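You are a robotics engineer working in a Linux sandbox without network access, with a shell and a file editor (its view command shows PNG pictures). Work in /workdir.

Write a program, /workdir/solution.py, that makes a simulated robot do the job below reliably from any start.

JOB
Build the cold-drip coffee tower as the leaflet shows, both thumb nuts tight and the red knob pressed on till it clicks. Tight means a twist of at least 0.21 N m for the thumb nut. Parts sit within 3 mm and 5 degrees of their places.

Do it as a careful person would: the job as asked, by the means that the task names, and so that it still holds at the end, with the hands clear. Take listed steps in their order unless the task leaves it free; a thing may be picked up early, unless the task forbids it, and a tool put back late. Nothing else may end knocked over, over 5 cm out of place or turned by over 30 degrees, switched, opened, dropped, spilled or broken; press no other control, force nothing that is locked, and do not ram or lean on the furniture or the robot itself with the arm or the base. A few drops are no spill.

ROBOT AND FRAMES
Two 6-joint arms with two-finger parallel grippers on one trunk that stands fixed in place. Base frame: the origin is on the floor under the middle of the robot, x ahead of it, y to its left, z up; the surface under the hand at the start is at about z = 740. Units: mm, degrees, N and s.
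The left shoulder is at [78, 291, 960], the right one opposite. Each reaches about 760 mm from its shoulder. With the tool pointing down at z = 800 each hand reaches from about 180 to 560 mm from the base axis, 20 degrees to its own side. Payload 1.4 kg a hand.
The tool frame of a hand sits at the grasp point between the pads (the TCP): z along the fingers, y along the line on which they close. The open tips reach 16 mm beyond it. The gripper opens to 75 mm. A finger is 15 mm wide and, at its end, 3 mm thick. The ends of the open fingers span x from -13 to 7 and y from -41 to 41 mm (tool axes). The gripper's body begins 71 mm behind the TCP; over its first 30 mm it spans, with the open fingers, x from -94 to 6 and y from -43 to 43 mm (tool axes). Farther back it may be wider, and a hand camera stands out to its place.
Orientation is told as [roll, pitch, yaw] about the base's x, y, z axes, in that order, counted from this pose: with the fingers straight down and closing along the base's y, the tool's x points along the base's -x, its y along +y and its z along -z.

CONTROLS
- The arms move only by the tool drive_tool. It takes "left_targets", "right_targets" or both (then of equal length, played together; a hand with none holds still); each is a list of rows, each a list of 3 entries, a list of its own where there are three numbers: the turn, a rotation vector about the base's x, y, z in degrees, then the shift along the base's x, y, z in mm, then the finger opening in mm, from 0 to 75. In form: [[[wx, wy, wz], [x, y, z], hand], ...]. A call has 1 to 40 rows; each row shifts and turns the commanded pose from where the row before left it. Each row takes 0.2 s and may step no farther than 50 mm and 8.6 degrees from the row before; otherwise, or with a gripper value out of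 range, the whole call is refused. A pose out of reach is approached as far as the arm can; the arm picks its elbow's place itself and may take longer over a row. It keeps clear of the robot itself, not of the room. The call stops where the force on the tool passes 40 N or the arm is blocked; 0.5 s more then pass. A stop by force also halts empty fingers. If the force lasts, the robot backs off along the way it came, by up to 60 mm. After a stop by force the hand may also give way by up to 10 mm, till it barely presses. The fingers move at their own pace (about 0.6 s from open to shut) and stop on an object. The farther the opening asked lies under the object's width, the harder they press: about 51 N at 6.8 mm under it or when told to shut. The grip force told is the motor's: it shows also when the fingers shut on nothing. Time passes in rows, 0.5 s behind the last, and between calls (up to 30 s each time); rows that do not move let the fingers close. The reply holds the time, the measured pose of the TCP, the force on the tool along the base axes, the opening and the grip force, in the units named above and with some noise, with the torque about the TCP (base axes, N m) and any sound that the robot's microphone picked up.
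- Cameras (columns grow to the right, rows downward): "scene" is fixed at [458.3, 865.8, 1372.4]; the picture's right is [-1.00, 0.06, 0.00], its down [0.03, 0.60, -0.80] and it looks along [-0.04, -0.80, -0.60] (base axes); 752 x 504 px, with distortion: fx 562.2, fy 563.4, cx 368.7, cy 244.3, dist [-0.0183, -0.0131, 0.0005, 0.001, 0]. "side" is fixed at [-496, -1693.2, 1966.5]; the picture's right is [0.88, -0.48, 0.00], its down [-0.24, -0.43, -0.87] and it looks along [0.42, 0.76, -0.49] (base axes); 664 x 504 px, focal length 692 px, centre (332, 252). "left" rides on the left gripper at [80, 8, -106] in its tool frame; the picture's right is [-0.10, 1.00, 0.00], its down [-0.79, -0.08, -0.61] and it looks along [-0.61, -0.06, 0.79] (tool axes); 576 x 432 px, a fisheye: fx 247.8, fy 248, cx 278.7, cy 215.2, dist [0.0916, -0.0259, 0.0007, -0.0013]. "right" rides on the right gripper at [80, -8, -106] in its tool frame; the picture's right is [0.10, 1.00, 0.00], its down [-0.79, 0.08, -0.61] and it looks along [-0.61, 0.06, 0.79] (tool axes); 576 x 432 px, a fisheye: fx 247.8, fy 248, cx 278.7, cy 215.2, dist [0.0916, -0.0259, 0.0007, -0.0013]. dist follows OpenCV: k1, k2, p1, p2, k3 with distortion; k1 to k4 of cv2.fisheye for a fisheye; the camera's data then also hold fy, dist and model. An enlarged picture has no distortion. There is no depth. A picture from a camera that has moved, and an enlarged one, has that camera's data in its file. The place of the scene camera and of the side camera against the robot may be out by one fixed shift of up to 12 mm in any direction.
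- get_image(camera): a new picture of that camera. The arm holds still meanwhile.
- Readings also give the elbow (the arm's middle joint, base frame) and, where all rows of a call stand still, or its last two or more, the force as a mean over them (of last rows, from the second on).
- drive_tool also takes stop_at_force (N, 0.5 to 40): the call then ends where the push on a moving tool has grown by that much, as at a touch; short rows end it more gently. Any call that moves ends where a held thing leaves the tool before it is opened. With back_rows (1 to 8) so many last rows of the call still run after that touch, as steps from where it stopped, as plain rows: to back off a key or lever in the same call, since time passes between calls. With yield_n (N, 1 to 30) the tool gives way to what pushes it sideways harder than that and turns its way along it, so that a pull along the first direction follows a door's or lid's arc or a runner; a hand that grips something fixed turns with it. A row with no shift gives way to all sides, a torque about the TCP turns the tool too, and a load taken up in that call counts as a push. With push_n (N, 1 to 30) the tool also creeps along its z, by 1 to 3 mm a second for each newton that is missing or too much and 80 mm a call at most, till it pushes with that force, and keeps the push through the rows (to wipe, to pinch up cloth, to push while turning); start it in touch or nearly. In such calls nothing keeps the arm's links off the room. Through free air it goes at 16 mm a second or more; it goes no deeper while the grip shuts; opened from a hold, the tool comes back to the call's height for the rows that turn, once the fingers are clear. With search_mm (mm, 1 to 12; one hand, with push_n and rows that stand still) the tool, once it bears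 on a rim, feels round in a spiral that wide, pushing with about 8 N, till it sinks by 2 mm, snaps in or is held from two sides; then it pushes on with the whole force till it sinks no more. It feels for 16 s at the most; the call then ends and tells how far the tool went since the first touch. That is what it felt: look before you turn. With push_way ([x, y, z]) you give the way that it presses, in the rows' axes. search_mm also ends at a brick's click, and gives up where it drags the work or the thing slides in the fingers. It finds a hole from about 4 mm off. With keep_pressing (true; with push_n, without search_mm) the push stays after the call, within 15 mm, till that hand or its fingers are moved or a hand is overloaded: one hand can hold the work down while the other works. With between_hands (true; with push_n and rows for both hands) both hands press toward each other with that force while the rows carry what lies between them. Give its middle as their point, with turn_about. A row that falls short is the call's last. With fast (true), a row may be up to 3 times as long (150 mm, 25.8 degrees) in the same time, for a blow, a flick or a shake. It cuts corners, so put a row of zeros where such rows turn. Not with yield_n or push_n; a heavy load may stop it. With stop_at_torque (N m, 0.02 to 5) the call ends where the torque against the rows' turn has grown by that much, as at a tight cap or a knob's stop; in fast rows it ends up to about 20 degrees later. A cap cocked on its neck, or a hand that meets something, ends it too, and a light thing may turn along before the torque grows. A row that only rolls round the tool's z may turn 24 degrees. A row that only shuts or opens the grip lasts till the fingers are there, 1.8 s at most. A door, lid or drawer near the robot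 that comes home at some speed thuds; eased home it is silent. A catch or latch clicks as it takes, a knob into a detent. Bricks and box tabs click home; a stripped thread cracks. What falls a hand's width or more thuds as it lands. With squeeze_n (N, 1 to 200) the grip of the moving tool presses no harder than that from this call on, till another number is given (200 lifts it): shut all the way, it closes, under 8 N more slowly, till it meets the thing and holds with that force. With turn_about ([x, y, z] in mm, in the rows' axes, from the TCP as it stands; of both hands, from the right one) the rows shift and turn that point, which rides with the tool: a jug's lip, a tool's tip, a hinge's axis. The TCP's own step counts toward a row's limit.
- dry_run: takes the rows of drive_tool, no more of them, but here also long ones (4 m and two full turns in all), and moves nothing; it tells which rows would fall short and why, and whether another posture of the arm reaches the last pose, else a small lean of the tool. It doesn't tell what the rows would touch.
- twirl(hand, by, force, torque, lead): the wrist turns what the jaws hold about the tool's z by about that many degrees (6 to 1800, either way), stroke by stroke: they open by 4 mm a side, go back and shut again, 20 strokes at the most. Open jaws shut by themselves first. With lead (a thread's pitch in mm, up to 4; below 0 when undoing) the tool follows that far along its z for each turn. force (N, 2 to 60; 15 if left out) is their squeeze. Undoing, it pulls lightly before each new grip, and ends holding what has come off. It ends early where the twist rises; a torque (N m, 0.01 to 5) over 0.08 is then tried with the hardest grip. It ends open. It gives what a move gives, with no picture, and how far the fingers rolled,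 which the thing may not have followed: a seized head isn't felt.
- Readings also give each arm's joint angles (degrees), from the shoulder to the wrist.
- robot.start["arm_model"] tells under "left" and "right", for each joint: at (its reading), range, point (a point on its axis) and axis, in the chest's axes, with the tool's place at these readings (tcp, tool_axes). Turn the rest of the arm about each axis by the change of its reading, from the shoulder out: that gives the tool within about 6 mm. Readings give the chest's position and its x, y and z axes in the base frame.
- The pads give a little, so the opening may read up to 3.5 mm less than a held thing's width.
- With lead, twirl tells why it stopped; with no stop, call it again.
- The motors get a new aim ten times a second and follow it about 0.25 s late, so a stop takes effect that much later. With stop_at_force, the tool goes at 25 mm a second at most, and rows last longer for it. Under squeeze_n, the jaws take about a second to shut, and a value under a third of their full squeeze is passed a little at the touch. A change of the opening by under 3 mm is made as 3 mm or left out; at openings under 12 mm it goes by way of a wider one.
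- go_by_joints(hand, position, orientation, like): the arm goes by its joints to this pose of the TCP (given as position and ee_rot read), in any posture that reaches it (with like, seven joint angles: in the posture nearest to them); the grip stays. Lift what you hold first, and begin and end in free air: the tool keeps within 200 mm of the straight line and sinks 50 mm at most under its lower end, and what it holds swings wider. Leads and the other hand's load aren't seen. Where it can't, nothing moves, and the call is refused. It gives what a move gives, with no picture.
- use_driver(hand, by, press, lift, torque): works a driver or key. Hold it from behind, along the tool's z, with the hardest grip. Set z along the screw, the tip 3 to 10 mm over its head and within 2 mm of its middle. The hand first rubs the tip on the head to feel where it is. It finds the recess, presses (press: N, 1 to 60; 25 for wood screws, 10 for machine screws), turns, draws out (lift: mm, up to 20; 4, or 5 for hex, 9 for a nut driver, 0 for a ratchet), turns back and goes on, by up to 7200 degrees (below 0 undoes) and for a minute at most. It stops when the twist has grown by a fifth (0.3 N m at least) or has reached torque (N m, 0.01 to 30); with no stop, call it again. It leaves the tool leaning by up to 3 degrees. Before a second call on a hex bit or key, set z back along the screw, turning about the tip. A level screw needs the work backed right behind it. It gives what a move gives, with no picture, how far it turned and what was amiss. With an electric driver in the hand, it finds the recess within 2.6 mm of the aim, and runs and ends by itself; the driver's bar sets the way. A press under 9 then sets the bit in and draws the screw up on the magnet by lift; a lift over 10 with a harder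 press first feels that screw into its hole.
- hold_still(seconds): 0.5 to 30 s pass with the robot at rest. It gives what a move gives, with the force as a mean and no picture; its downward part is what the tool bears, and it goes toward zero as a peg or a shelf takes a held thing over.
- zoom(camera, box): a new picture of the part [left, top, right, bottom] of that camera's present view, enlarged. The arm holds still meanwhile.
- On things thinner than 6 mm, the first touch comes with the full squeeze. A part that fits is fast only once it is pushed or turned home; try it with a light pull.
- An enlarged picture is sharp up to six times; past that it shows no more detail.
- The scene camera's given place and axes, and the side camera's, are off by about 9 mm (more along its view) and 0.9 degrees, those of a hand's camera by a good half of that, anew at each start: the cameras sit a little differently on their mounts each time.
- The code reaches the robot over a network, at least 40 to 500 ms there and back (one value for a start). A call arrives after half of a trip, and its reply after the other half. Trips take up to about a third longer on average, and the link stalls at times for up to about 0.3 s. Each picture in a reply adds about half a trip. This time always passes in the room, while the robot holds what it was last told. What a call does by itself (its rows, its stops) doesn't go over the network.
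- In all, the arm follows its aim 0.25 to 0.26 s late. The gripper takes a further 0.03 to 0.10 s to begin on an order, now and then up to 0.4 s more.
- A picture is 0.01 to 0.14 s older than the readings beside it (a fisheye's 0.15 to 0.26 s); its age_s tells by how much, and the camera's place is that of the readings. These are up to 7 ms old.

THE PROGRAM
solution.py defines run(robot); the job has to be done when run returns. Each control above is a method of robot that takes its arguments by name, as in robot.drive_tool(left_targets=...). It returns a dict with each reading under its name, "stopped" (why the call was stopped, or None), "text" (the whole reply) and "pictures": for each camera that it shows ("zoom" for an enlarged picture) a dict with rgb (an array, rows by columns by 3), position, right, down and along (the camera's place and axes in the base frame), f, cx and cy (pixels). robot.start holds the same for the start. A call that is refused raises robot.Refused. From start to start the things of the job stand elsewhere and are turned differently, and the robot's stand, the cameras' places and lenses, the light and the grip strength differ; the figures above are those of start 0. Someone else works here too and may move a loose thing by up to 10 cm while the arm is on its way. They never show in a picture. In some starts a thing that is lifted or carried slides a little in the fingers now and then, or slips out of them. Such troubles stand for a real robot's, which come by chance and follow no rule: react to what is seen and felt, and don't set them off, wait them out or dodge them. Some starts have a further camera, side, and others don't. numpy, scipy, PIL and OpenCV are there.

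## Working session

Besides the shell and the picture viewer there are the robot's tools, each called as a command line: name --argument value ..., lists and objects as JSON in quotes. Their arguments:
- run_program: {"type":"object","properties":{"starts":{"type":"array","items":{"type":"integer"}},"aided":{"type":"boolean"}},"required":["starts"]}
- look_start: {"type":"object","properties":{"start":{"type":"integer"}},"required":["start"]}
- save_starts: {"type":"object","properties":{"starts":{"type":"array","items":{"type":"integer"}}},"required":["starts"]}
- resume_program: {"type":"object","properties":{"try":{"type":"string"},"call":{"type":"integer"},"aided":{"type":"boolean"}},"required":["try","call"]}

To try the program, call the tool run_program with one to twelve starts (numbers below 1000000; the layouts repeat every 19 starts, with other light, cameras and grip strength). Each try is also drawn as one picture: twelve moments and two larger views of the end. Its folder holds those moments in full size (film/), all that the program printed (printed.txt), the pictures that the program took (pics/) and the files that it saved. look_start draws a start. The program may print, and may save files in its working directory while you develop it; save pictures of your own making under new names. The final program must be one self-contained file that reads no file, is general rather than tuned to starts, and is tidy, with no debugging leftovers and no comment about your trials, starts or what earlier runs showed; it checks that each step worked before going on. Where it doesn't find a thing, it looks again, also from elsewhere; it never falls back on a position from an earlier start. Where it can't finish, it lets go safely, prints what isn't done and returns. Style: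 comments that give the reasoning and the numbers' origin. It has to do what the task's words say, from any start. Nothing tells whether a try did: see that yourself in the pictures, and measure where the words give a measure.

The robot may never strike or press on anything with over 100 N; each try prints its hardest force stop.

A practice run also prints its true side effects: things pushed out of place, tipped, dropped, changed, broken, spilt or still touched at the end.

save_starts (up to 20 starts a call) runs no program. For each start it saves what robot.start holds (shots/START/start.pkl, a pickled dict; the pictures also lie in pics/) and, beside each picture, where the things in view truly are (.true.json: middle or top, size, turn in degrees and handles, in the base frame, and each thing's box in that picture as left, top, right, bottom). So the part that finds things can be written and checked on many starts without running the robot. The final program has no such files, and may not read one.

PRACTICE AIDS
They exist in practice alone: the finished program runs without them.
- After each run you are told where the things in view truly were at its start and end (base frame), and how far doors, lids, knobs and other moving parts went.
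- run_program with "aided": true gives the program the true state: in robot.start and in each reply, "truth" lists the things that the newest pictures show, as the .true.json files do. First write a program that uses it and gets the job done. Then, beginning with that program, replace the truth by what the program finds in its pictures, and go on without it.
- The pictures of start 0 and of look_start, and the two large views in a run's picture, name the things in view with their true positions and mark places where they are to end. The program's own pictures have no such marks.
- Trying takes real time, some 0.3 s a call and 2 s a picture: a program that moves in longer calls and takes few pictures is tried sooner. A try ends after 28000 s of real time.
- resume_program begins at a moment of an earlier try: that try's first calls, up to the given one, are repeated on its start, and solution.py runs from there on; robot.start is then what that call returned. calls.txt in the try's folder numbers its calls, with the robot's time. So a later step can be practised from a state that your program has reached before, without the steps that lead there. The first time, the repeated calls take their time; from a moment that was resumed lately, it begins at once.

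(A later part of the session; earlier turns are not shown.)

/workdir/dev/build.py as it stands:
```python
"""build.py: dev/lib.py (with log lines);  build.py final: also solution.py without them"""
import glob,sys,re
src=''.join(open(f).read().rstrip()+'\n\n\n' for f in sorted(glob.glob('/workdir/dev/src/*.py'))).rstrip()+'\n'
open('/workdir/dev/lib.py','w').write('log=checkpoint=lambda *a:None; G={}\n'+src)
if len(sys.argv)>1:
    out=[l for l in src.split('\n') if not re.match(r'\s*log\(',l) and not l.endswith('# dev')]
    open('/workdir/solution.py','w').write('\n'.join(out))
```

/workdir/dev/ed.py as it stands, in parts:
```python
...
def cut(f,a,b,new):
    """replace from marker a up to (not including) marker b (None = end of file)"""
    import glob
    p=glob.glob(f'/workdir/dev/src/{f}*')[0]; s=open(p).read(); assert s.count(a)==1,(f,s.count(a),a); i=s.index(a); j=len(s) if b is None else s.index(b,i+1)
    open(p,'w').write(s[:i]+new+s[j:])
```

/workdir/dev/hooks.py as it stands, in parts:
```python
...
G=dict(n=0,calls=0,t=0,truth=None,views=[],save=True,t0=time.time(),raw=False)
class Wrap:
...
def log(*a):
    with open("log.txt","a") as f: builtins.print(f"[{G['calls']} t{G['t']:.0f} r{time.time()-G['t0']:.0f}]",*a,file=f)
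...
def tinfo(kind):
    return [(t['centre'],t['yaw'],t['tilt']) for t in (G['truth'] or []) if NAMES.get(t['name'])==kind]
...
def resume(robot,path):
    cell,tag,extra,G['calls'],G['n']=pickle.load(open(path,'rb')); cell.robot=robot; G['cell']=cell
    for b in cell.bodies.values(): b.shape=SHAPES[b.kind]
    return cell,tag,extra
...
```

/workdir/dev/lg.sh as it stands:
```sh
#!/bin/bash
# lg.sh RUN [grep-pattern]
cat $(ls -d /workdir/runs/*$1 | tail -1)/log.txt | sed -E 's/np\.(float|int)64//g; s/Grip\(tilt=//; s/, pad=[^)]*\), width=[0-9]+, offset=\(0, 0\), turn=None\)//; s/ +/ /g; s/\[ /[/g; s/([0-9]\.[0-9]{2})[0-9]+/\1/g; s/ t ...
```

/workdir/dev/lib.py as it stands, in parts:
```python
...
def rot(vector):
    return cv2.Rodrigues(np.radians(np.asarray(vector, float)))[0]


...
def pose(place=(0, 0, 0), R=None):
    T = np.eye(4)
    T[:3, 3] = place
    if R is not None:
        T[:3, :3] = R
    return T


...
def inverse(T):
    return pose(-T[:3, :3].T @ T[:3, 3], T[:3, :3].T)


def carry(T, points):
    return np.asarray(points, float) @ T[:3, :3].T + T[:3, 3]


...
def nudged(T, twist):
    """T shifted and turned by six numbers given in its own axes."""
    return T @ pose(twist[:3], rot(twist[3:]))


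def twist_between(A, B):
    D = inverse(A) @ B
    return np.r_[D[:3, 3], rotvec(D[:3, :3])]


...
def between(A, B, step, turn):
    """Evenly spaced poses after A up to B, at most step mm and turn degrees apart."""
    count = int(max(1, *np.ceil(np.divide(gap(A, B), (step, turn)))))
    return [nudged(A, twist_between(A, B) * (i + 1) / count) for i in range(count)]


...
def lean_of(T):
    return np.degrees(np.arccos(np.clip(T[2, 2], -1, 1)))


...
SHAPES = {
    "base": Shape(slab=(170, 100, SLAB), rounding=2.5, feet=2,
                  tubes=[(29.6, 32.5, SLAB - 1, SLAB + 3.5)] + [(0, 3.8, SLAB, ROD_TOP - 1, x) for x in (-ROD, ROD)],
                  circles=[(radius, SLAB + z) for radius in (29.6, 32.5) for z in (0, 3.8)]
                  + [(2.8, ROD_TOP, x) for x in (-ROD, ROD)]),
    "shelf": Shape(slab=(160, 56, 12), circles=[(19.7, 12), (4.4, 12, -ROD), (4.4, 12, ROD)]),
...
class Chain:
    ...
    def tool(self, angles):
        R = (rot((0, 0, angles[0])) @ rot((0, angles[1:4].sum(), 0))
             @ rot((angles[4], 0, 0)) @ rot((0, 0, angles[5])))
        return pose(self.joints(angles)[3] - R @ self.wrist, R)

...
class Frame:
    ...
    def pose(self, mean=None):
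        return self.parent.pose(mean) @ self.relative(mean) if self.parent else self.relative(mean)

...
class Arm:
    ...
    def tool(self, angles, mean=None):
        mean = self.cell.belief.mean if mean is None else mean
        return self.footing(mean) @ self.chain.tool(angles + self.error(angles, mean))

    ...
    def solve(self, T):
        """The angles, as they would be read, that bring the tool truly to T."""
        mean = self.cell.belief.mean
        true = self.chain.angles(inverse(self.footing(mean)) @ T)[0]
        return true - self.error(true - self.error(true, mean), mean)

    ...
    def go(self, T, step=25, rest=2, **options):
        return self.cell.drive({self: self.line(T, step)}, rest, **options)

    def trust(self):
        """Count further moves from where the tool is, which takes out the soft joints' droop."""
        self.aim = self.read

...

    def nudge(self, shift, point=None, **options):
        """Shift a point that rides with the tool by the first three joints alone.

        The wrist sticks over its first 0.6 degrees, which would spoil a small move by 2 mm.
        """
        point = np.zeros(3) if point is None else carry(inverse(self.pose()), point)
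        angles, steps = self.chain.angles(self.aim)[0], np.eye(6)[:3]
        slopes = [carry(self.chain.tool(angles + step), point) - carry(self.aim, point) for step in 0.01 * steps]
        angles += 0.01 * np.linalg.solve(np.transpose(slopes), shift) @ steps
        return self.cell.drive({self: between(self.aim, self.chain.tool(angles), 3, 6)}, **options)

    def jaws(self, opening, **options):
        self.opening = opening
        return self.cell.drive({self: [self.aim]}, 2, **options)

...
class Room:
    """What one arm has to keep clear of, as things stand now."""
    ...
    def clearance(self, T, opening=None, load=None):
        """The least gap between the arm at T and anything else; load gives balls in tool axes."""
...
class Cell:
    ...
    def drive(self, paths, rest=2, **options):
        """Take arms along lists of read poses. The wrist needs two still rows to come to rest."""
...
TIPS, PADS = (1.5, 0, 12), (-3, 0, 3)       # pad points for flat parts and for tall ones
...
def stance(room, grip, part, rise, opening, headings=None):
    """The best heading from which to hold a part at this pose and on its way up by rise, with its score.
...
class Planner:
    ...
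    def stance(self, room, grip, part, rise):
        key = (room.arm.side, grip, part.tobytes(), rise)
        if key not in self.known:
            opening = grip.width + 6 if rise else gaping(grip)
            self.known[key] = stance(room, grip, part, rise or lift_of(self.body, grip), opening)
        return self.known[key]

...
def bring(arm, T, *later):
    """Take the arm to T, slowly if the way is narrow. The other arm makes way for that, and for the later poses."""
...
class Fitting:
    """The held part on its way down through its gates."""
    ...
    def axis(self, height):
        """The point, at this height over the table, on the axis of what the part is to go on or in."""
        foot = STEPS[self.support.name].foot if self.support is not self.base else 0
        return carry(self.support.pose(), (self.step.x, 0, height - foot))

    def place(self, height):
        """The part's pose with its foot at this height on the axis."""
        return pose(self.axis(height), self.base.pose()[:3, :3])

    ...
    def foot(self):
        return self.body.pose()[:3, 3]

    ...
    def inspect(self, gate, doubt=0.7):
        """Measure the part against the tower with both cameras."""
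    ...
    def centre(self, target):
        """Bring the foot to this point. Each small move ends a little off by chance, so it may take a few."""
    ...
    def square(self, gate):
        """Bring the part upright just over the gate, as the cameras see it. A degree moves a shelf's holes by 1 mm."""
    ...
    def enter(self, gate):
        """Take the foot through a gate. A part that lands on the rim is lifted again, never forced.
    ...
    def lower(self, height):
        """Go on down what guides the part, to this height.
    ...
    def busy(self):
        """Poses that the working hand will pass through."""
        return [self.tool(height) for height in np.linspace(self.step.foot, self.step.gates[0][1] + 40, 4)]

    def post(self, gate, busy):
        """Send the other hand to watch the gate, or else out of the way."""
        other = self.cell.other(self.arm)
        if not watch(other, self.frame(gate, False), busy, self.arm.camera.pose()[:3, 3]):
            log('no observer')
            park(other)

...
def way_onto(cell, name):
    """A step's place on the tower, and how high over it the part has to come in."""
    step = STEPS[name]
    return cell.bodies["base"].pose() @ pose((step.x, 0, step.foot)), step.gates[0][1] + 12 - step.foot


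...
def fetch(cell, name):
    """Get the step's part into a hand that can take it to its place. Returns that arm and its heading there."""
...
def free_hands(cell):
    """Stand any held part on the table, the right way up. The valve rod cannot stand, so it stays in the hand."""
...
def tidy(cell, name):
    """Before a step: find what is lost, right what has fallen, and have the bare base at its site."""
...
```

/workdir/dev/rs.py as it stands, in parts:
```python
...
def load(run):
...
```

View /workdir/pics/m.png

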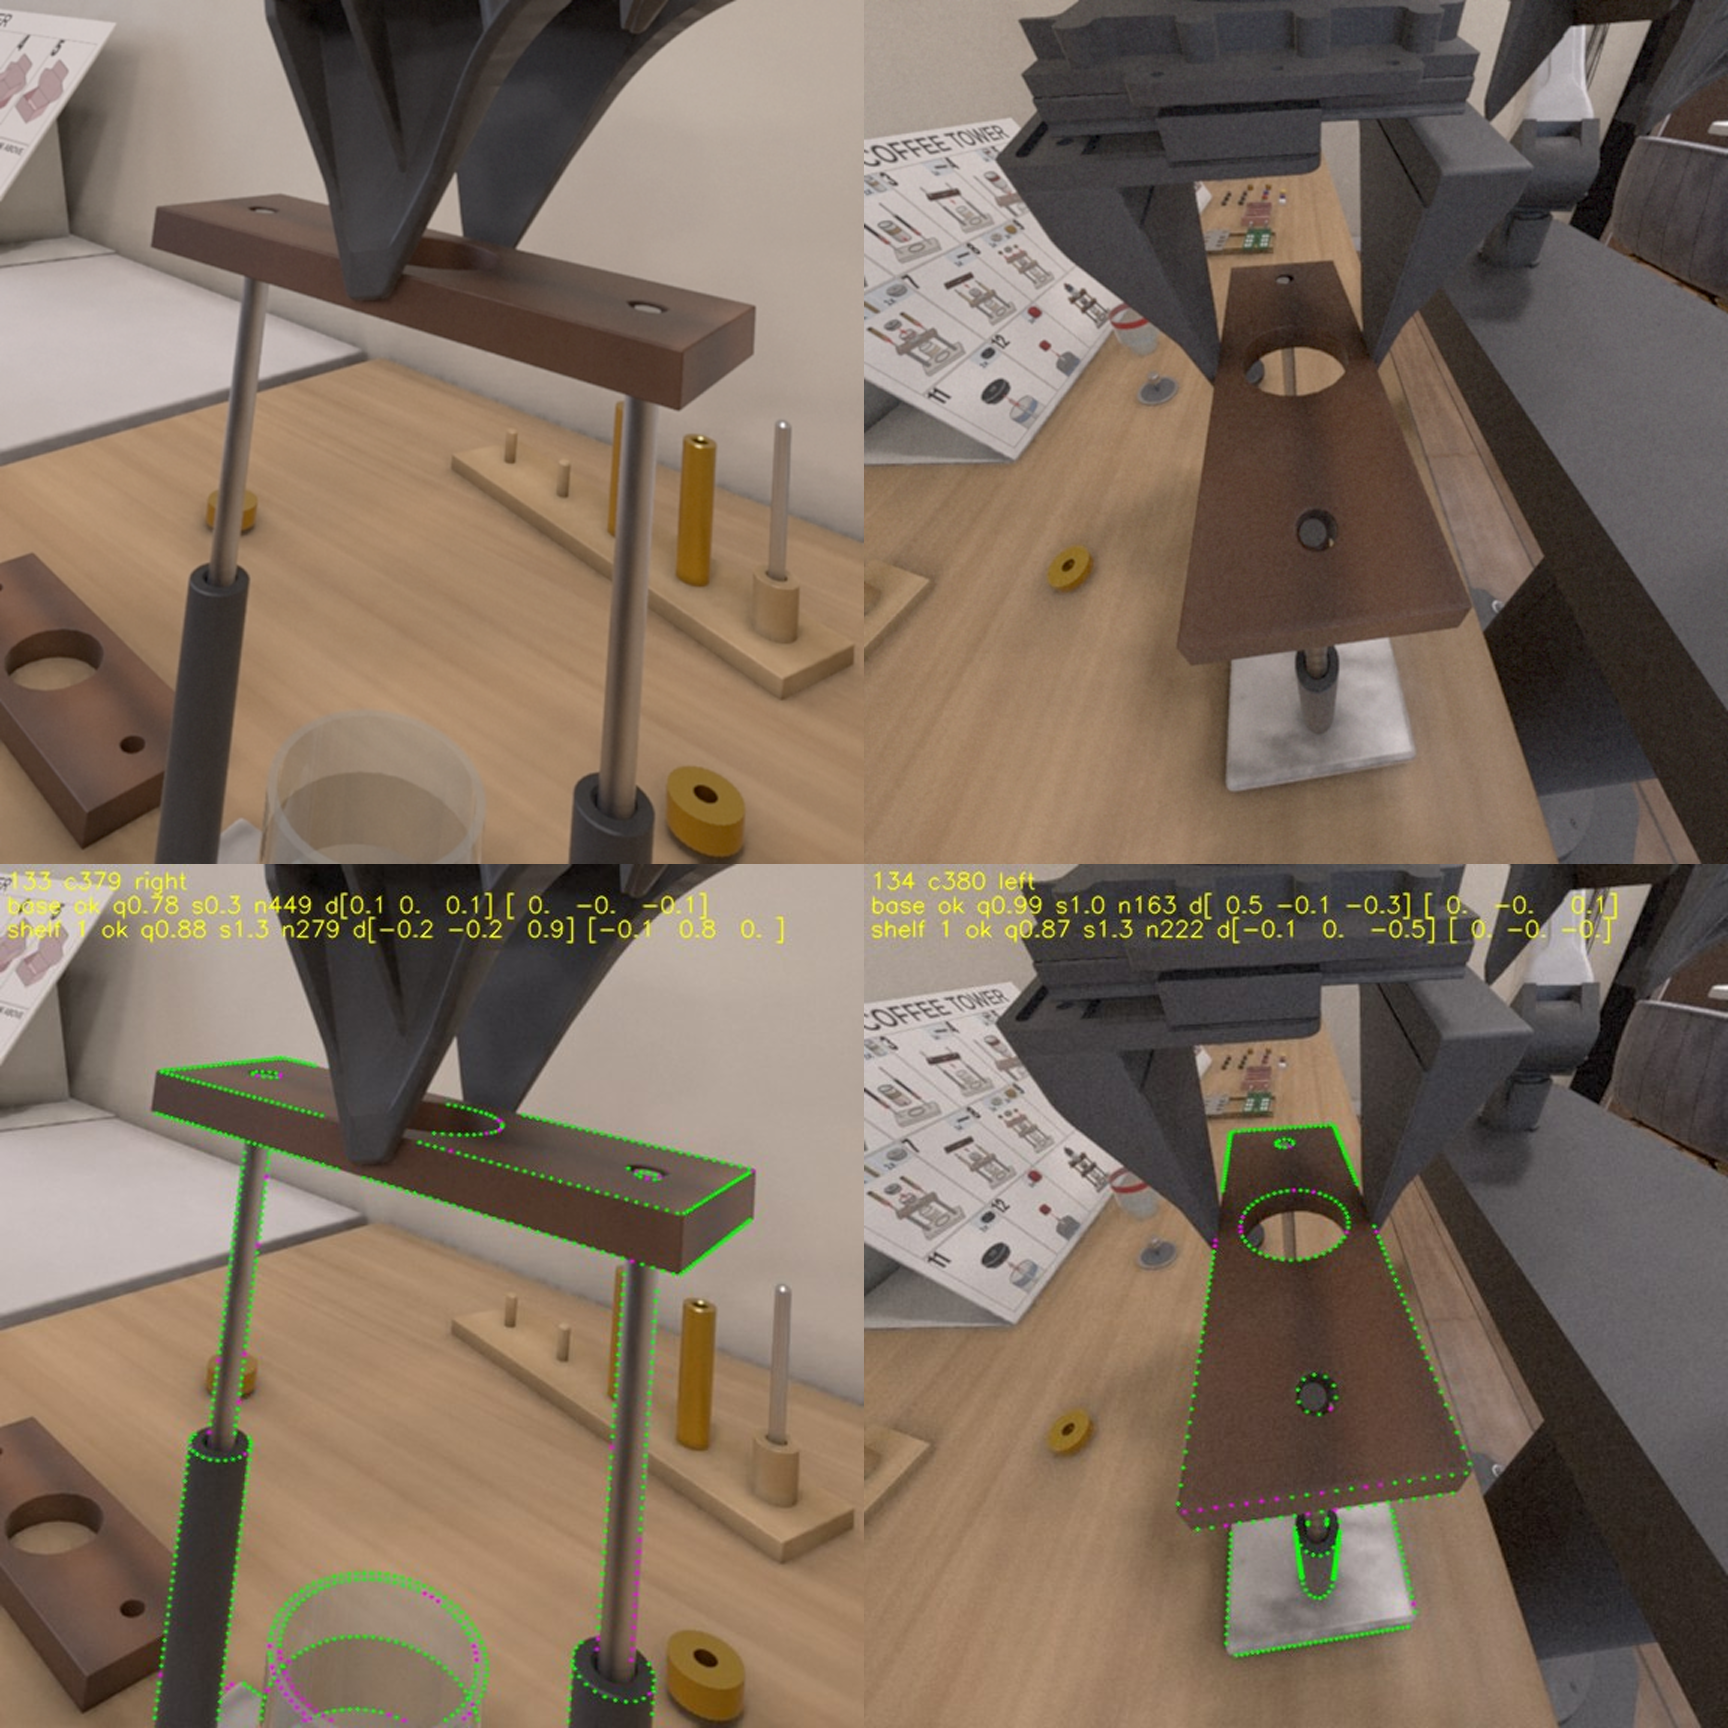

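```bash
cd /workdir && cat > dev/q17.py <<'E'
import sys,re,glob,collections
res=collections.defaultdict(list)
for d in sys.argv[1:]:
    seq='';
    for l in open(f'runs/{d}/log.txt'):
        t=l.split('] ',1)[1] if '] ' in l else ''
        if t.startswith('down'): seq+='d'
        elif t.startswith('wiggle'): seq+='w'
        elif t.startswith('lowering') and not seq.endswith('|'): seq+='|'
        elif t.startswith('TROUBLE'): seq+='T'
        elif t.startswith('DONE'):
            n=t[5:].split(' truth')[0].strip(); res[n].append(re.sub(r'd{3,}',lambda m:f'd{len(m[0])}',seq.rstrip('|'))); seq=''
    if seq: res['open'].append(d[-2:]+':'+re.sub(r'd{3,}',lambda m:f'd{len(m[0])}',seq))
for n,v in res.items(): print(f'{n:10s}',' '.join(f'{x:9s}' for x in v))
E
python3 dev/q17.py 039_start{3,14,15,27,18,26,30,39,40,47}; python3 dev/q17.py $(cd runs; ls -d 037_*)
```

```text
long 2     d3        TTd       d         d         Td        Td3       d         d3        d7        d        
long 1     dd        d         dd        d         dd        d4        d5        d3        d        
carafe     dd|d      d|d       d|d       dd|d      d|d       d|d       d|d       Td|d      d|d      
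shelf 1    Tdd|d5|TTd|d9 d3|d8     d|dd      d|d       d|d       d|dd      d|d|TTd5|d10Tdd|d8 dd|d     
cup        d         d         d         d         d         d         d         d        
mesh       d         d         d         d         d         d         d         d        
short 2    d         TTTTd     d         d         d         TTdd      d         d        
short 1    d         TTd3      d         d         d         dd        d5        dd       
disc       d         d         d         d         d         d         d         d        
shelf 2    d|dd      dd|d      d|d       dd|dd     Td|d      d|dd      d5|dd     dd|d     
collar     d         d         d3        dd        Td        d         d         d        
nut 1      d         d         d         d         d         d         d         d        
nut 2      d         d         d         TTd       d3        d         d4        d        
reservoir  d         d         d         Tdd       d         d         d         d        
valve      d|d       dd|dd     d|d       d|d       d|d       dd|d      d|d       d|d      
lid        d|d       d|d       d|d       Td|d      Tdd|d     d|d       d|d       d|d      
knob       d         Tdd       d3        d         d         d         d        
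open       26:TTTTT  30:d|TT|TTTTTTTTTTT 39:d|d10TTd|d10TTd4|d10TTdd|d10TT
long 2     d         TTTTTTdd|T d         dd        TTdd      d3        d         d         dd|T     
long 1     Tdd|T     d         dd        Td3|Td3   dd        d         d         d         dd       
carafe     d|d       Td|d      d|d       d|d       d|d       d|d       d|d       d|d      
shelf 1    d3        d         dd        d10TTd10TTd10TTd10TTd10TTd d|Tdd     d         d        
cup        dd        d         dd        d         d         d         d        
mesh       d         d         Td        d         d         d         d        
short 2    d         dd        dd        d         d         d         dd       
short 1    TTd       d         d3        d         d8        dd        d        
disc       d         d         d         d         d         d         dd       
shelf 2    TTd       d         d         d3        d         d|Td|Tdd|TTd|Td d        
collar     d         d         d         d         d3        d         Td3      
nut 1      ddT       d3        Td        d         d10Td     d         Td       
nut 2      d3        d         d         d         d4        d         d        
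reservoir  dd        d         d         d         Td        dd        d        
valve      d|d       d|d       d|d       d|d       d|d6      d|d       d3|d     
lid        d|d       d4|d3     d|dd      dd|d      dd|d      dd|d      d4|d     
knob       d         d         d         d         d3        d         d        
open       14:d10TTd10TTd10TTd10TTd10TTd10TTd10TTd10TTd10TTd10TT 15:TTTTTTTTTT 27:TTTTTTTTTT
```

```bash
cd /workdir && W=200 dev/lg.sh 039_start40 | awk -F'[][ ]' '$2>=60 && $2<=205' | grep 'down\|inspect\|lowering\|DONE' | cut -c1-120 | head -50; W=200 dev/lg.sh 039_start3 | awk -F'[][ ]' '$2>=385 && $2<=408' | grep -v ' v [0-9]* [LR] ' | cut -c1-150;  W=200 dev/lg.sh 039_start40 | awk -F'[][ ]' '$2>=378 && $2<=401' | grep -v ' v [0-9]* [LR] ' | cut -c1-150
```

```text
[84 r166] inspect [3.79 5.7 17.82] lean 1.5 yaw 81.3
[88 r171] inspect [-1.11 -1.33 4.03] lean 0.3 yaw 80.3
[93 r175] down [0.64 -3.44 -0.9 ] [-1.6 1.99 4.28]
[95 r179] inspect [-1.1 -2.96 0.15] lean 1.0 yaw 79.8
[98 r182] inspect [-1.69 -1.17 6.7 ] lean 0.5 yaw 80.4
[104 r188] down [-0.5 -4.23 -1.52] [-1.24 1.28 5.05]
[106 r191] inspect [-1.64 -2.93 -0.01] lean 1.7 yaw 79.3
[109 r195] inspect [-4.67 2.66 2.2 ] lean 2.0 yaw 80.2
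[113 r201] inspect [-1.67 -0.28 4.6 ] lean 0.2 yaw 81.1
[119 r208] down [1.46 -3.08 -2.99] [-2. 2.24 2.57]
[121 r211] inspect [1. 2.5 -1.29] lean 4.6 yaw 80.3
[124 r215] inspect [-0.73 2.39 7.3 ] lean 3.5 yaw 80.4
[128 r220] inspect [-1.44 -0.65 4.08] lean 0.3 yaw 80.5
[132 r225] down [1.16 -2.12 -0.97] [-1.25 1.5 4. ]
[134 r228] inspect [-1.14 0.01 -1. ] lean 1.3 yaw 79.5
[137 r232] inspect [-2.88 -1.48 6.12] lean 1.8 yaw 79.8
[141 r237] inspect [-1.04 2.18 3.7 ] lean 2.4 yaw 80.3
[145 r243] inspect [-1.27 -0.44 4.15] lean 0.4 yaw 80.4
[147 r245] down [0.62 -4.64 -1.08] [-1.06 1.41 4.24]
[149 r249] inspect [-1.01 -2.58 -0.42] lean 0.9 yaw 79.0
[152 r254] inspect [-3.95 -2.24 5.37] lean 1.3 yaw 79.4
[156 r259] inspect [-0.07 1.95 4.28] lean 1.8 yaw 80.7
[160 r264] inspect [-1.77 -0.83 3.09] lean 1.1 yaw 80.2
[163 r267] down [0.86 -3.7 -2.28] [-0.85 1.78 3.26]
[165 r270] inspect [0.33 -0.64 -1.33] lean 1.9 yaw 79.6
[168 r276] inspect [0.6 -0.1 5.76] lean 0.1 yaw 80.0
[174 r282] down [1.72 1.7 -4.72] [0.28 0.28 0.17]
[176 r286] inspect [-0.32 1.21 -4.72] lean 1.7 yaw 80.2
[177 r287] lowering [-0.2 0.19 207.71] [0.51 -0.15 -1.83] [1.03 0.41 0.45]
[178 r289] lowering [0.19 0.89 192.52] [0.78 0.38 -2.27] [0.44 -0.31 0.34]
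[179 r291] lowering [-0.49 0.26 177.19] [0.24 -0.19 -2.81] [0.6 0.34 0.48]
[180 r292] lowering [0.16 0.78 162.25] [1.1 0.24 -2.96] [0.37 -0.04 0.93]
[181 r294] lowering [0.32 1.43 148.27] [0.75 0.97 -2.12] [0.61 0.04 0.26]
[182 r295] lowering [0.67 1.9 132.17] [0.99 1.61 -3.37] [0.31 0.06 0.43]
[183 r297] lowering [0.7 2.04 117.15] [1.23 1.66 -3.53] [-0.18 0.12 0.59]
[184 r298] lowering [0.45 2.23 102.8 ] [0.75 2. -2.99] [-0.01 -0.1 0.52]
[185 r299] lowering [-0.41 0.77 88.4 ] [-0.02 0.75 -2.46] [-0.64 0.28 0.71]
[186 r301] lowering [-0.94 0.25 73.49] [-0.61 0.4 -2.42] [-0.81 1.71 1.5 ]
[187 r303] lowering [-1.25 0.49 58.88] [-0.9 0.66 -2.09] [-0.6 1.59 1.53]
[188 r304] lowering [-1.42 0.31 43.95] [-0.89 0.51 -2.06] [-0.47 1.42 1.52]
[189 r306] lowering [-1.38 1.2 28.91] [-0.69 1.27 -2.14] [0.07 0.05 1.01]
[190 r307] lowering [-1.55 1.39 18.68] [-1.09 1.38 -2.35] [0.55 0.23 0.4 ]
[195 r315] DONE long 2 truth [([497.0, 379.0, 800.0], -94.0, 0), ([290.0, 50.0, 808.0], 170.0, 0)] base [([296.0, -12.0,
[385 r729] inspect [0.18 -0.5 0.09] lean 0.9 yaw 0.3
[388 r734] inspect [-0.16 -0.62 0.29] lean 0.7 yaw 0.2
[392 r739] inspect [-0.4 -0.41 4.21] lean 0.1 yaw 0.0
[393 r741] centre [0.59 0.33 2.84]
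[394 r742] centre [0.34 0.32 2.15]
[395 r744] centre [0.24 0.31 -0.52]
[396 r746] down [-0.44 1.39 -4.46] [-1.05 2.99 5.12]
[398 r749] inspect [-0.14 -0.27 -4.32] lean 4.5 yaw 0.0
[399 r751] lowering [0.08 0.55 200.39] [0.34 0.5 -2.76] [-0.46 2.49 -0.81]
[400 r753] lowering [0.03 1.02 185.92] [0.38 0.82 -2.56] [0.21 -0.21 0.12]
[401 r754] lowering [-0.07 0.92 172.22] [0.31 0.64 -1.57] [0.62 0.18 0.2 ]
[402 r756] lowering [0.05 1.32 157.82] [0.45 0.96 -1.27] [0.34 0.29 0.32]
[403 r758] lowering [-0.13 1.31 142.84] [0.39 0.78 -1.57] [-0.1 0.28 0.23]
[404 r759] lowering [-0.1 1.69 127.82] [0.43 1.09 -1.87] [0.18 0.29 0.2 ]
[405 r762] STOPPED drive_tool stopped in row 4 (left hand): the force on the tool changed by as much as was asked; the commanded pose now lies on the 
[405 r762] lowering [-0.4 1.1 126.18] [0. 0. 0.] [0.32 2.89 15.45]
[406 r763] TROUBLE fitting the shelf sticks on its way down
[407 r769] TROUBLE shelf 1 the shelf sticks on its way down truth [([293.0, 1.0, 988.0], -90.0, 0), ([301.0, 248.0, 746.0], -78.0, 0)] base [([293.0, 
[407 r769] CP shelf 1
[379 r652] inspect [-1.37 0.35 5.31] lean 5.0 yaw 0.3
[383 r659] inspect [0.13 0.25 2.6 ] lean 5.7 yaw -0.3
[387 r665] inspect [-0. 1.19 3.27] lean 0.4 yaw -0.3
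[388 r667] centre [1.08 0.04 1.01]
[389 r667] centre [0.96 0.15 0.51]
[390 r669] centre [0.33 0.05 0. ]
[391 r670] down [0.11 0.08 -6.73] [-1.09 0.74 -0.8 ]
[393 r674] inspect [-0.33 0.52 -5.62] lean 1.2 yaw -0.4
[394 r675] lowering [0.26 0.98 190.95] [0.5 0.69 -1.41] [0.83 -0.27 0.04]
[395 r677] lowering [0.28 0.72 178.26] [0.62 0.4 0.38] [-0.01 0.37 0.31]
[396 r678] lowering [-0.02 0.35 163.06] [0.43 -0.09 -0.33] [0.01 0.22 0.44]
[397 r680] lowering [0.18 0.5 147.87] [0.75 -0.08 -1.05] [-0.02 0.63 0.17]
[398 r682] STOPPED drive_tool stopped in row 3 (left hand): the force on the tool changed by as much as was asked; the commanded pose now lies on the 
[398 r682] lowering [0.45 1.1 146.99] [0. 0. 0.] [-0.4 0. 2.4]
[399 r683] TROUBLE fitting the shelf sticks on its way down
[400 r688] TROUBLE shelf 1 the shelf sticks on its way down truth [([296.0, -12.0, 990.0], -84.0, 0), ([240.0, 265.0, 746.0], 65.0, 0)] base [([296.0,
[400 r688] CP shelf 1
```

```bash
cd /workdir && cat dev/ed.py && python3 - <<'E'
import sys; sys.path.insert(0,'dev')
from ed import *
cut('50','    def nudge(self, shift','    def jaws(self','''    def aside(self, shift, point):
        """The aim that shifts a point, given in tool axes, by the first three joints alone.

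        The wrist sticks over its first 0.6 degrees, which would spoil a small move by 2 mm.
        """
        angles, steps = self.chain.angles(self.aim)[0], np.eye(6)[:3]
        slopes = [carry(self.chain.tool(angles + step), point) - carry(self.aim, point) for step in 0.01 * steps]
        return self.chain.tool(angles + 0.01 * np.linalg.solve(np.transpose(slopes), shift) @ steps)

    def nudge(self, shift, point=None, **options):
        """Shift the TCP, or another point that rides with the tool, by a few millimetres."""
        point = np.zeros(3) if point is None else carry(inverse(self.pose()), point)
        return self.cell.drive({self: between(self.aim, self.aside(shift, point), 3, 6)}, **options)

    def wriggle(self, shift, point, sway, turn):
        """Make a nudge slowly, while the point sways by so many mm and the tool turns to and fro about it.

        The three swings have different periods, so that they meet in ever new ways, and all end together.
        """
        point, up, path = carry(inverse(self.pose()), point), self.pose()[2, :3], []
        for row in range(1, 37):
            x, y, yaw = np.sin(2 * np.pi * row / np.array([9, 12, 6])) * (sway, sway, turn)
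            T = self.aside(np.sqrt(row / 36) * shift + (x, y, 0), point)
            path.append(T @ pose(point, rot(yaw * up)) @ pose(-point))
        return self.cell.drive({self: path})

''')
E
python3 dev/build.py
cat > solution.py <<'E'
import sys; sys.path.insert(0,'/workdir/dev')
from hooks import *
def run(robot):
    robot=Wrap(robot); G['verbose']=0; G['raw']=False; G['save']=False
    cell,tag,_=resume(robot,'/workdir/runs/039_start39/cp/0470.pkl')
    free_hands(cell)
    arm,heading=fetch(cell,'shelf 1')
    f=Fitting(arm,heading); bring(arm,f.waiting,*f.busy())
    f.post(224,f.busy()); f.inspect(224,4); f.enter(224); f.lower(218.5)
    gate=212.5
    for sway,turn,deep in [(1.5,0,6.5),(1.5,3,6.5),(2.5,3,6.5),(0,3,6.5),(2.5,0,6.5),(1.5,2,5),(2,3,5),(2,4,5)]:
        for i in range(3):
            f.inspect(gate); f.square(gate); f.centre(f.axis(gate+2))
            before=twist_between(f.tool(0),arm.grip.tool(f.place(0),heading))
            arm.wriggle(f.axis(gate-deep)-f.foot(),f.foot(),sway,turn)
            r=f.foot()-f.axis(gate); F=arm.force
            f.inspect(gate)
            log('TEST',sway,turn,deep,'read',r,'F',F,'seen',f.foot()-f.axis(gate),'lean',round(lean_of(f.body.pose()),1),'slid',before[4].round(1),twist_between(f.tool(0),arm.grip.tool(f.place(0),heading))[4].round(1),tinfo('shelf')[0],tinfo('base'))
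            arm.trust(); arm.go(f.tool(gate+4),step=4)
E
```

```text
def sub(f,a,b):
    import glob
    p=glob.glob(f'/workdir/dev/src/{f}*')[0]; s=open(p).read(); assert s.count(a)==1,(f,s.count(a),a); open(p,'w').write(s.replace(a,b))
def cut(f,a,b,new):
    """replace from marker a up to (not including) marker b (None = end of file)"""
    import glob
    p=glob.glob(f'/workdir/dev/src/{f}*')[0]; s=open(p).read(); assert s.count(a)==1,(f,s.count(a),a); i=s.index(a); j=len(s) if b is None else s.index(b,i+1)
    open(p,'w').write(s[:i]+new+s[j:])
```

resume_program --try "039_start39" --call 470 --aided true

```text
start 39: the program ran to its end; ended at 1179 s after 325 calls; force stops 0; side effects: cd shelf0 is still touched; picture: runs/040_start39/film.png
truly, at the start (base frame, mm): dripper base middle [388.0, -67.0, 852.0], turned 94.0 degrees; long spacer middle [688.0, 202.0, 800.0], turned -106.0 degrees; short spacer middle [660.0, 106.0, 785.0], turned -106.0 degrees; walnut shelf middle [485.0, 147.0, 746.0], turned -89.0 degrees; long spacer middle [674.0, 154.0, 800.0], turned -106.0 degrees; short spacer middle [646.0, 58.0, 785.0], turned -106.0 degrees; walnut shelf middle [359.0, 214.0, 746.0], turned -94.0 degrees; coffee carafe middle [522.0, -109.0, 777.0], turned 167.0 degrees; filter cup middle [535.0, -292.0, 773.0], turned -86.0 degrees; mesh filter middle [491.0, -207.0, 754.0], turned 55.0 degrees; shower disc middle [272.0, -356.0, 748.0], turned 27.0 degrees; seat collar middle [391.0, -324.0, 748.0], turned 128.0 degrees; water reservoir middle [502.0, -464.0, 779.0], turned 177.0 degrees; valve rod middle [632.0, 10.0, 799.0], turned -106.0 degrees; reservoir lid middle [390.0, -225.0, 748.0], turned 79.0 degrees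; thumb nut middle [288.0, -19.0, 747.0], turned -8.0 degrees
truly, at the end (base frame, mm): dripper base middle [308.0, 7.0, 852.0], turned 99.0 degrees; long spacer middle [317.0, -54.0, 808.0], turned -147.0 degrees; short spacer middle [659.0, 106.0, 785.0], turned -106.0 degrees; walnut shelf middle [308.0, 6.0, 958.0], turned -81.0 degrees; long spacer middle [298.0, 68.0, 808.0], turned -179.0 degrees; short spacer middle [646.0, 58.0, 785.0], turned -106.0 degrees; walnut shelf middle [359.0, 214.0, 746.0], turned -94.0 degrees; coffee carafe middle [307.0, 7.0, 795.0], turned 141.0 degrees; filter cup middle [535.0, -292.0, 773.0], turned -86.0 degrees; mesh filter middle [491.0, -207.0, 754.0], turned 55.0 degrees; shower disc middle [272.0, -356.0, 748.0], turned 27.0 degrees; seat collar middle [391.0, -324.0, 748.0], turned 128.0 degrees; water reservoir middle [502.0, -464.0, 779.0], turned 177.0 degrees; valve rod middle [632.0, 9.0, 799.0], turned -106.0 degrees; reservoir lid middle [390.0, -225.0, 748.0], turned 79.0 degrees; thumb nut middle [494.0, -12.0, 747.0], turned -51.0 degrees
```

```bash
cd /workdir; grep TEST runs/040_start39/log.txt | cut -d']' -f2- | sed 's/  */ /g' | cut -c1-210
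```

```text
 TEST 1.5 0 6.5 read [ 0.53 -0.35 -1.33] F [-1.12 3.34 7.97] seen [ 0.01 -0.45 0.79] lean 0.3 slid -0.5 -1.1 ([315.0, 5.0, 958.0], -85.0, 0) [([315.0, 6.0, 852.0], 95.0, 0)]
 TEST 1.5 0 6.5 read [ 0.17 0.09 -0.42] F [ 0.22 0.86 10.67] seen [-0.08 -0.55 0.7 ] lean 0.3 slid -1.2 -2.0 ([315.0, 5.0, 958.0], -85.0, 0) [([315.0, 6.0, 852.0], 95.0, 0)]
 TEST 1.5 0 6.5 read [ 0.17 -0.29 -1.34] F [-0.45 2.44 16.6 ] seen [ 0.18 -0.54 0.46] lean 0.6 slid -1.9 -2.2 ([315.0, 5.0, 958.0], -85.0, 1) [([315.0, 6.0, 852.0], 95.0, 0)]
 TEST 1.5 3 6.5 read [ 0.78 0.04 -0.57] F [-0.1 1.38 14.95] seen [ 0.53 -0.41 0.54] lean 0.3 slid -2.2 -2.7 ([315.0, 5.0, 958.0], -86.0, 0) [([315.0, 6.0, 852.0], 95.0, 0)]
 TEST 1.5 3 6.5 read [ 0.84 1.28 -4.8 ] F [ 0.4 -0.48 -0.89] seen [-0.24 0.4 -4.37] lean 1.1 slid -3.3 -3.2 ([315.0, 6.0, 953.0], -85.0, 1) [([315.0, 6.0, 852.0], 95.0, 0)]
 TEST 1.5 3 6.5 read [-0.29 0.13 -6.06] F [ 2.02 -0.73 0.36] seen [-0.41 0.43 -5.32] lean 2.0 slid -3.2 -3.3 ([315.0, 6.0, 952.0], -85.0, 2) [([315.0, 6.0, 852.0], 95.0, 0)]
 TEST 2.5 3 6.5 read [ 0.38 1.34 -6.71] F [ 1.28 -0.75 -0.35] seen [-0.44 0.23 -6.29] lean 1.4 slid -3.3 -3.3 ([314.0, 6.0, 951.0], -85.0, 2) [([315.0, 6.0, 852.0], 95.0, 0)]
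 TEST 2.5 3 6.5 read [ 0.22 0.11 -7.18] F [ 2.04 -0.48 -0.05] seen [-0.36 0.15 -7.12] lean 1.8 slid -3.4 -3.4 ([314.0, 6.0, 951.0], -85.0, 2) [([315.0, 6.0, 852.0], 95.0, 0)]
 TEST 2.5 3 6.5 read [-0.01 1. -8.1 ] F [ 1.21 0.14 -0.11] seen [ 0.08 0.08 -8.17] lean 1.9 slid -3.4 -3.3 ([314.0, 6.0, 950.0], -85.0, 2) [([314.0, 7.0, 852.0], 96.0, 0)]
 TEST 0 3 6.5 read [ 0.02 0.18 -6.68] F [ 1.94 -0.37 0.37] seen [-0.41 -0.14 -6.22] lean 1.6 slid -3.3 -3.4 ([313.0, 6.0, 951.0], -84.0, 2) [([314.0, 7.0, 852.0], 96.0, 0)]
 TEST 0 3 6.5 read [ 0.84 0.95 -4.73] F [-0.36 1.63 -1.35] seen [ 0.13 -0.08 -3.34] lean 1.3 slid -3.3 -3.3 ([314.0, 6.0, 954.0], -84.0, 2) [([314.0, 7.0, 852.0], 96.0, 0)]
 TEST 0 3 6.5 read [ 0.35 0.35 -5.97] F [ 0.99 -0.35 0.26] seen [-0.48 0. -5.24] lean 1.4 slid -3.4 -3.1 ([313.0, 6.0, 953.0], -84.0, 2) [([314.0, 7.0, 852.0], 96.0, 0)]
 TEST 2.5 0 6.5 read [ 0.53 0.17 -0.87] F [-0.91 2.61 5.25] seen [-0.2 -0.26 0.81] lean 0.4 slid -3.0 -4.2 ([313.0, 6.0, 958.0], -84.0, 0) [([314.0, 7.0, 852.0], 96.0, 0)]
 TEST 2.5 0 6.5 read [ 0.69 0.64 -0.69] F [ 0.46 1.6 11.04] seen [ 0.06 -0.48 0.41] lean 0.5 slid -4.2 -5.1 ([313.0, 6.0, 958.0], -84.0, 0) [([314.0, 7.0, 852.0], 96.0, 0)]
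 TEST 2.5 0 6.5 read [ 0.61 0.65 -0.89] F [ 0.7 0.57 12.17] seen [-0.14 -0.29 0.61] lean 0.5 slid -5.2 -6.6 ([313.0, 6.0, 958.0], -84.0, 0) [([314.0, 7.0, 852.0], 96.0, 0)]
 TEST 1.5 2 5 read [ 1.05 0.92 -5.23] F [-0.26 2.07 -1.71] seen [-0.42 0.29 -5.1 ] lean 2.3 slid -6.9 -6.9 ([313.0, 6.0, 953.0], -84.0, 3) [([314.0, 7.0, 852.0], 96.0, 0)]
 TEST 1.5 2 5 read [-0.18 -0.09 -0.55] F [0.47 2.08 3.54] seen [-0.38 -0.34 0.91] lean 0.6 slid -6.8 -7.6 ([313.0, 6.0, 958.0], -84.0, 0) [([314.0, 7.0, 852.0], 96.0, 0)]
 TEST 1.5 2 5 read [ 0.21 0.27 -0.23] F [ 1.75 0.39 10.89] seen [-0.22 -0.28 0.61] lean 0.5 slid -7.7 -8.9 ([313.0, 6.0, 958.0], -84.0, 0) [([314.0, 7.0, 852.0], 96.0, 0)]
 TEST 2 3 5 read [ 0.56 1.08 -5.55] F [ 0.71 1.31 -1.16] seen [-0.45 0.2 -5.44] lean 1.9 slid -9.2 -8.7 ([313.0, 6.0, 952.0], -84.0, 2) [([313.0, 7.0, 852.0], 96.0, 0)]
 TEST 2 3 5 read [ 0.38 0.66 -0.62] F [ 2.35 -0.74 6.58] seen [0.35 0.06 0.98] lean 0.6 slid -8.7 -9.6 ([312.0, 6.0, 958.0], -84.0, 0) [([312.0, 7.0, 852.0], 97.0, 0)]
 TEST 2 3 5 read [-0.37 1.01 -4.93] F [ 0.43 2.05 -2.15] seen [-0.06 0.1 -4.5 ] lean 2.2 slid -9.6 -9.6 ([311.0, 7.0, 953.0], -83.0, 3) [([311.0, 7.0, 852.0], 98.0, 0)]
 TEST 2 4 5 read [-1.43 0.11 -3.24] F [ 0.91 1.46 -1.38] seen [-0.49 -0.04 -2.55] lean 0.8 slid -9.6 -10.2 ([309.0, 6.0, 955.0], -82.0, 1) [([310.0, 7.0, 852.0], 98.0, 0)]
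 TEST 2 4 5 read [-0.2 0.6 -6.61] F [1.14 0.74 0.08] seen [-0.4 0.12 -5.65] lean 1.9 slid -10.1 -10.1 ([308.0, 6.0, 952.0], -82.0, 2) [([309.0, 7.0, 852.0], 98.0, 0)]
 TEST 2 4 5 read [-0.11 1.03 -5.27] F [ 1.46 -0.4 0.12] seen [ 0.11 0.05 -4.33] lean 1.1 slid -10.2 -10.2 ([308.0, 6.0, 953.0], -82.0, 1) [([308.0, 7.0, 852.0], 99.0, 0)]
```

```bash
cd /workdir && ls runs/039_start40/cp | head -5; cat > dev/t1.py <<'E'
import sys; sys.path.insert(0,'/workdir/dev')
from hooks import *
import lib; lib.log=lambda *a:None
cell,tag,*_=pickle.load(open('/workdir/runs/039_start39/cp/0470.pkl','rb'))
for b in cell.bodies.values(): b.shape=SHAPES[b.kind]
arm=[a for a in cell.arms if a.held][0]
heading=stance(Room(arm,[arm.held],alone=True),arm.grip,*way_onto(cell,'shelf 1'),62)[1]
f=Fitting(arm,heading); room=Room(arm,[arm.held],alone=True)
for piv in range(-10,11,2):
    print(piv,[round(min(room.clearance(nudged(arm.grip.tool(f.place(h),heading)@pose(TIPS),np.r_[0,0,0,0,piv,0])@pose(-np.array(TIPS)),o) for h in np.arange(118,220,5)),1) for o in (56,63)])
print(twist_between(f.tool(0),arm.grip.tool(f.place(0),heading)))
E
python3 dev/t1.py
cat > solution.py <<'E'
import sys,glob; sys.path.insert(0,'/workdir/dev')
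from hooks import *
def run(robot):
    robot=Wrap(robot); G['verbose']=0; G['raw']=False; G['save']=False
    cell,tag,_=resume(robot,sorted(glob.glob('/workdir/runs/039_start40/cp/*.pkl'))[0])
    tidy(cell,'long 2')
    arm,heading=fetch(cell,'long 2')
    f=Fitting(arm,heading); bring(arm,f.waiting,*f.busy())
    f.post(224,f.busy()); f.inspect(224,4)
    gate=224
    for i in range(6):
        aside=rot((0,0,60*i))@(2,0,0)
        for sway,turn in [(0,0),(1.5,0),(3,0),(2,3)]:
            f.inspect(gate); f.square(gate); f.centre(f.axis(gate+2)+aside)
            way=f.axis(gate-7.5)+aside-f.foot()
            if sway: arm.wriggle(way,f.foot(),sway,turn)
            else: arm.nudge(way,f.foot())
            r=f.foot()-f.axis(gate); F=arm.force
            f.inspect(gate)
            log('TEST',i,sway,turn,'read',r.round(1),'F',F.round(0),'seen',(f.foot()-f.axis(gate)).round(1),'lean',round(lean_of(f.body.pose()),1),'slid',twist_between(f.tool(0),arm.grip.tool(f.place(0),heading))[4].round(1),tinfo('base'))
            arm.nudge((0,0,12),f.foot())
E
```

```text
0041.pkl
0195.pkl
0266.pkl
0271.pkl
0273.seek
-10 [np.float64(-1.1), np.float64(-1.1)]
-8 [np.float64(1.2), np.float64(1.2)]
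-6 [np.float64(2.7), np.float64(2.7)]
-4 [np.float64(5.1), np.float64(5.1)]
-2 [np.float64(5.4), np.float64(5.4)]
0 [np.float64(5.3), np.float64(5.3)]
2 [np.float64(2.0), np.float64(2.0)]
4 [np.float64(-1.2), np.float64(-1.2)]
6 [np.float64(-4.4), np.float64(-4.4)]
8 [np.float64(-7.5), np.float64(-7.5)]
10 [np.float64(-10.5), np.float64(-10.5)]
[  4.49  -0.33   1.4   -0.59 -21.06  -0.1 ]
```

resume_program --try "039_start40" --call 41 --aided true

```text
start 40: the program crashed; ended at 433 s after 279 calls; force stops 0; side effects: cd long1 is still touched; picture: runs/041_start40/film.png
truly, at the start (base frame, mm): dripper base middle [395.0, 35.0, 852.0], turned -51.0 degrees; long spacer middle [497.0, 379.0, 800.0], turned -94.0 degrees; short spacer middle [491.0, 279.0, 785.0], turned -94.0 degrees; walnut shelf middle [402.0, 236.0, 746.0], turned -91.0 degrees; long spacer middle [494.0, 329.0, 800.0], turned -94.0 degrees; short spacer middle [488.0, 229.0, 785.0], turned -94.0 degrees; walnut shelf middle [240.0, 265.0, 746.0], turned 65.0 degrees; coffee carafe middle [560.0, -16.0, 777.0], turned 155.0 degrees; filter cup middle [466.0, -162.0, 773.0], turned -111.0 degrees; mesh filter middle [370.0, -267.0, 754.0], turned 126.0 degrees; shower disc middle [269.0, -316.0, 748.0], turned -86.0 degrees; seat collar middle [453.0, -246.0, 748.0], turned -99.0 degrees; water reservoir middle [424.0, -401.0, 779.0], turned 89.0 degrees; valve rod middle [484.0, 179.0, 799.0], turned -94.0 degrees; reservoir lid middle [278.0, -140.0, 748.0], turned -154.0 degrees; thumb nut middle [566.0, 161.0, 747.0], turned -114.0 degrees
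truly, at the end (base frame, mm): dripper base middle [299.0, -11.0, 852.0], turned -84.0 degrees; long spacer middle [497.0, 379.0, 800.0], turned -94.0 degrees; short spacer middle [491.0, 279.0, 785.0], turned -94.0 degrees; walnut shelf middle [402.0, 236.0, 746.0], turned -91.0 degrees; long spacer middle [298.0, 123.0, 981.0], turned 173.0 degrees; short spacer middle [488.0, 229.0, 785.0], turned -94.0 degrees; walnut shelf middle [240.0, 265.0, 746.0], turned 65.0 degrees; coffee carafe middle [560.0, -16.0, 777.0], turned 155.0 degrees; filter cup middle [466.0, -162.0, 773.0], turned -111.0 degrees; mesh filter middle [370.0, -267.0, 754.0], turned 126.0 degrees; shower disc middle [269.0, -316.0, 748.0], turned -86.0 degrees; seat collar middle [453.0, -246.0, 748.0], turned -99.0 degrees; water reservoir middle [424.0, -401.0, 779.0], turned 89.0 degrees; valve rod middle [484.0, 179.0, 799.0], turned -94.0 degrees; reservoir lid middle [278.0, -140.0, 748.0], turned -154.0 degrees; thumb nut middle [566.0, 161.0, 747.0], turned -114.0 degrees
Traceback (most recent call last):
  File "solution.py", line 19, in run
    f.inspect(gate)
    ~~~~~~~~~^^^^^^
  File "/workdir/dev/lib.py", line 2345, in inspect
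    raise Trouble(f"the {self.body.kind} is not as it should be in the fingers")
lib.Trouble: the long is not as it should be in the fingers
```

```bash
cd /workdir; grep TEST runs/041_start40/log.txt | cut -d']' -f2- | sed 's/  */ /g' | cut -c1-210; tail -12 runs/041_start40/log.txt | cut -c1-200
```

```text
 TEST 0 0 0 read [ 1.6 -3.6 -2.5] F [-1. 2. 4.] seen [ 0.3 -1.1 -1.1] lean 2.1 slid 2.3 [([297.0, -12.0, 852.0], -86.0, 0)]
 TEST 0 1.5 0 read [ 1.3 -0.3 -6. ] F [-1. 0. -1.] seen [-0.2 0.6 -5.8] lean 2.1 slid 3.1 [([297.0, -12.0, 852.0], -86.0, 0)]
 TEST 0 3 0 read [ 1.2 -0.9 -7.8] F [ 1. -0. 1.] seen [-0.4 1.1 -7.3] lean 3.9 slid 4.8 [([297.0, -12.0, 852.0], -86.0, 0)]
 TEST 0 2 3 read [ 0.2 -1.5 -6.1] F [2. 0. 0.] seen [-0.4 1.5 -4.8] lean 2.9 slid 6.1 [([297.0, -12.0, 852.0], -86.0, 0)]
 TEST 1 0 0 read [ 1. 0.6 -5.9] F [-2. -0. -2.] seen [-0.2 -1.8 -6.1] lean 2.9 slid 3.5 [([297.0, -12.0, 852.0], -86.0, 0)]
 TEST 1 1.5 0 read [-0.1 0.7 -6.2] F [-1. -0. -1.] seen [-0.9 -0. -5.2] lean 2.0 slid 6.0 [([297.0, -12.0, 852.0], -86.0, 0)]
 TEST 1 3 0 read [ 1.3 3.7 -9.9] F [-0. -1. -1.] seen [-0.4 1.5 -9.8] lean 2.1 slid 5.4 [([298.0, -12.0, 852.0], -85.0, 0)]
 TEST 1 2 3 read [ 0.8 1.3 -5.7] F [ 2. -0. 0.] seen [-0.6 0.7 -5.7] lean 2.1 slid 5.7 [([298.0, -11.0, 852.0], -85.0, 0)]
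 TEST 2 0 0 read [ 0.6 1.4 -5.5] F [-1. -0. -1.] seen [-0.4 1.2 -5.2] lean 1.9 slid 5.7 [([298.0, -11.0, 852.0], -85.0, 0)]
 TEST 2 1.5 0 read [ 0.7 1.7 -7.2] F [-1. -1. -1.] seen [-0.4 1.7 -7. ] lean 2.0 slid 5.8 [([298.0, -11.0, 852.0], -85.0, 0)]
 TEST 2 3 0 read [ 0.5 2.1 -8.4] F [ 1. -0. -0.] seen [-0.3 1.4 -7.7] lean 1.9 slid 5.4 [([299.0, -11.0, 852.0], -85.0, 0)]
 TEST 2 2 3 read [-0.3 0.7 -7.8] F [ 2. -1. -0.] seen [-0.7 0.8 -7.6] lean 1.5 slid 5.4 [([299.0, -11.0, 852.0], -85.0, 0)]
 TEST 3 0 0 read [-1.5 -3.6 -1.6] F [-1. 2. 5.] seen [-2.5 -1. -0.4] lean 1.0 slid 7.1 [([299.0, -11.0, 852.0], -85.0, 0)]
 TEST 3 1.5 0 read [ 0. 0.2 -7.7] F [ 0. -0. -0.] seen [-0.9 1. -7.1] lean 2.1 slid 7.8 [([299.0, -11.0, 852.0], -85.0, 0)]
 TEST 3 3 0 read [-0.1 -0.5 -7.1] F [ 2. -0. 0.] seen [-0.8 0.7 -5.9] lean 2.0 slid 8.6 [([299.0, -11.0, 852.0], -85.0, 0)]
 TEST 3 2 3 read [-0.6 -1.5 -4. ] F [ 2. -1. -0.] seen [-0.7 1. -3.6] lean 2.7 slid 9.9 [([299.0, -11.0, 852.0], -85.0, 0)]
 TEST 4 0 0 read [-0.5 -3.6 -5.5] F [-0. 1. 0.] seen [-0.9 -0.2 -4.7] lean 2.4 slid 11.8 [([299.0, -11.0, 852.0], -85.0, 0)]
 TEST 4 1.5 0 read [ 2.4 -3.9 -1.1] F [-1. -1. -0.] seen [-0.3 -8. -1. ] lean 1.2 slid 12.8 [([299.0, -11.0, 852.0], -85.0, 0)]
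 TEST 4 3 0 read [-0. -2. -8.4] F [-0. -0. -0.] seen [-0.7 0.1 -7.2] lean 3.1 slid 15.0 [([299.0, -11.0, 852.0], -84.0, 0)]
[297 t399 r434] inspect [-0.74  0.14 -7.21] lean 3.1 yaw 80.8
[297 t399 r434] TEST 4 3 0 read [-0.  -2.  -8.4] F [-0. -0. -0.] seen [-0.7  0.1 -7.2] lean 3.1 slid 15.0 [([299.0, -11.0, 852.0], -84.0, 0)]
[300 t402 r438] inspect [-1.3   0.93  3.61] lean 1.4 yaw 80.7
[304 t405 r443] inspect [ -6.45 -25.9    9.63] lean 0.7 yaw 86.9
[308 t408 r448] inspect [-6.08 31.09  2.88] lean 0.2 yaw -83.5
[312 t412 r453] inspect [-17.04 -70.15  30.96] lean 25.7 yaw -87.5
[313 t418 r457] centre [ -0.85 -17.87   6.03]
[314 t420 r459] centre [-1.94 -5.62  0.18]
[315 t422 r460] centre [1.1  0.02 0.35]
[316 t423 r461] centre [ 0.46 -0.21  0.59]
[317 t424 r462] centre [ 0.47 -0.22  0.5 ]
[320 t432 r471] inspect [-3.41 -2.25 -6.82] lean 25.5 yaw -73.5
```

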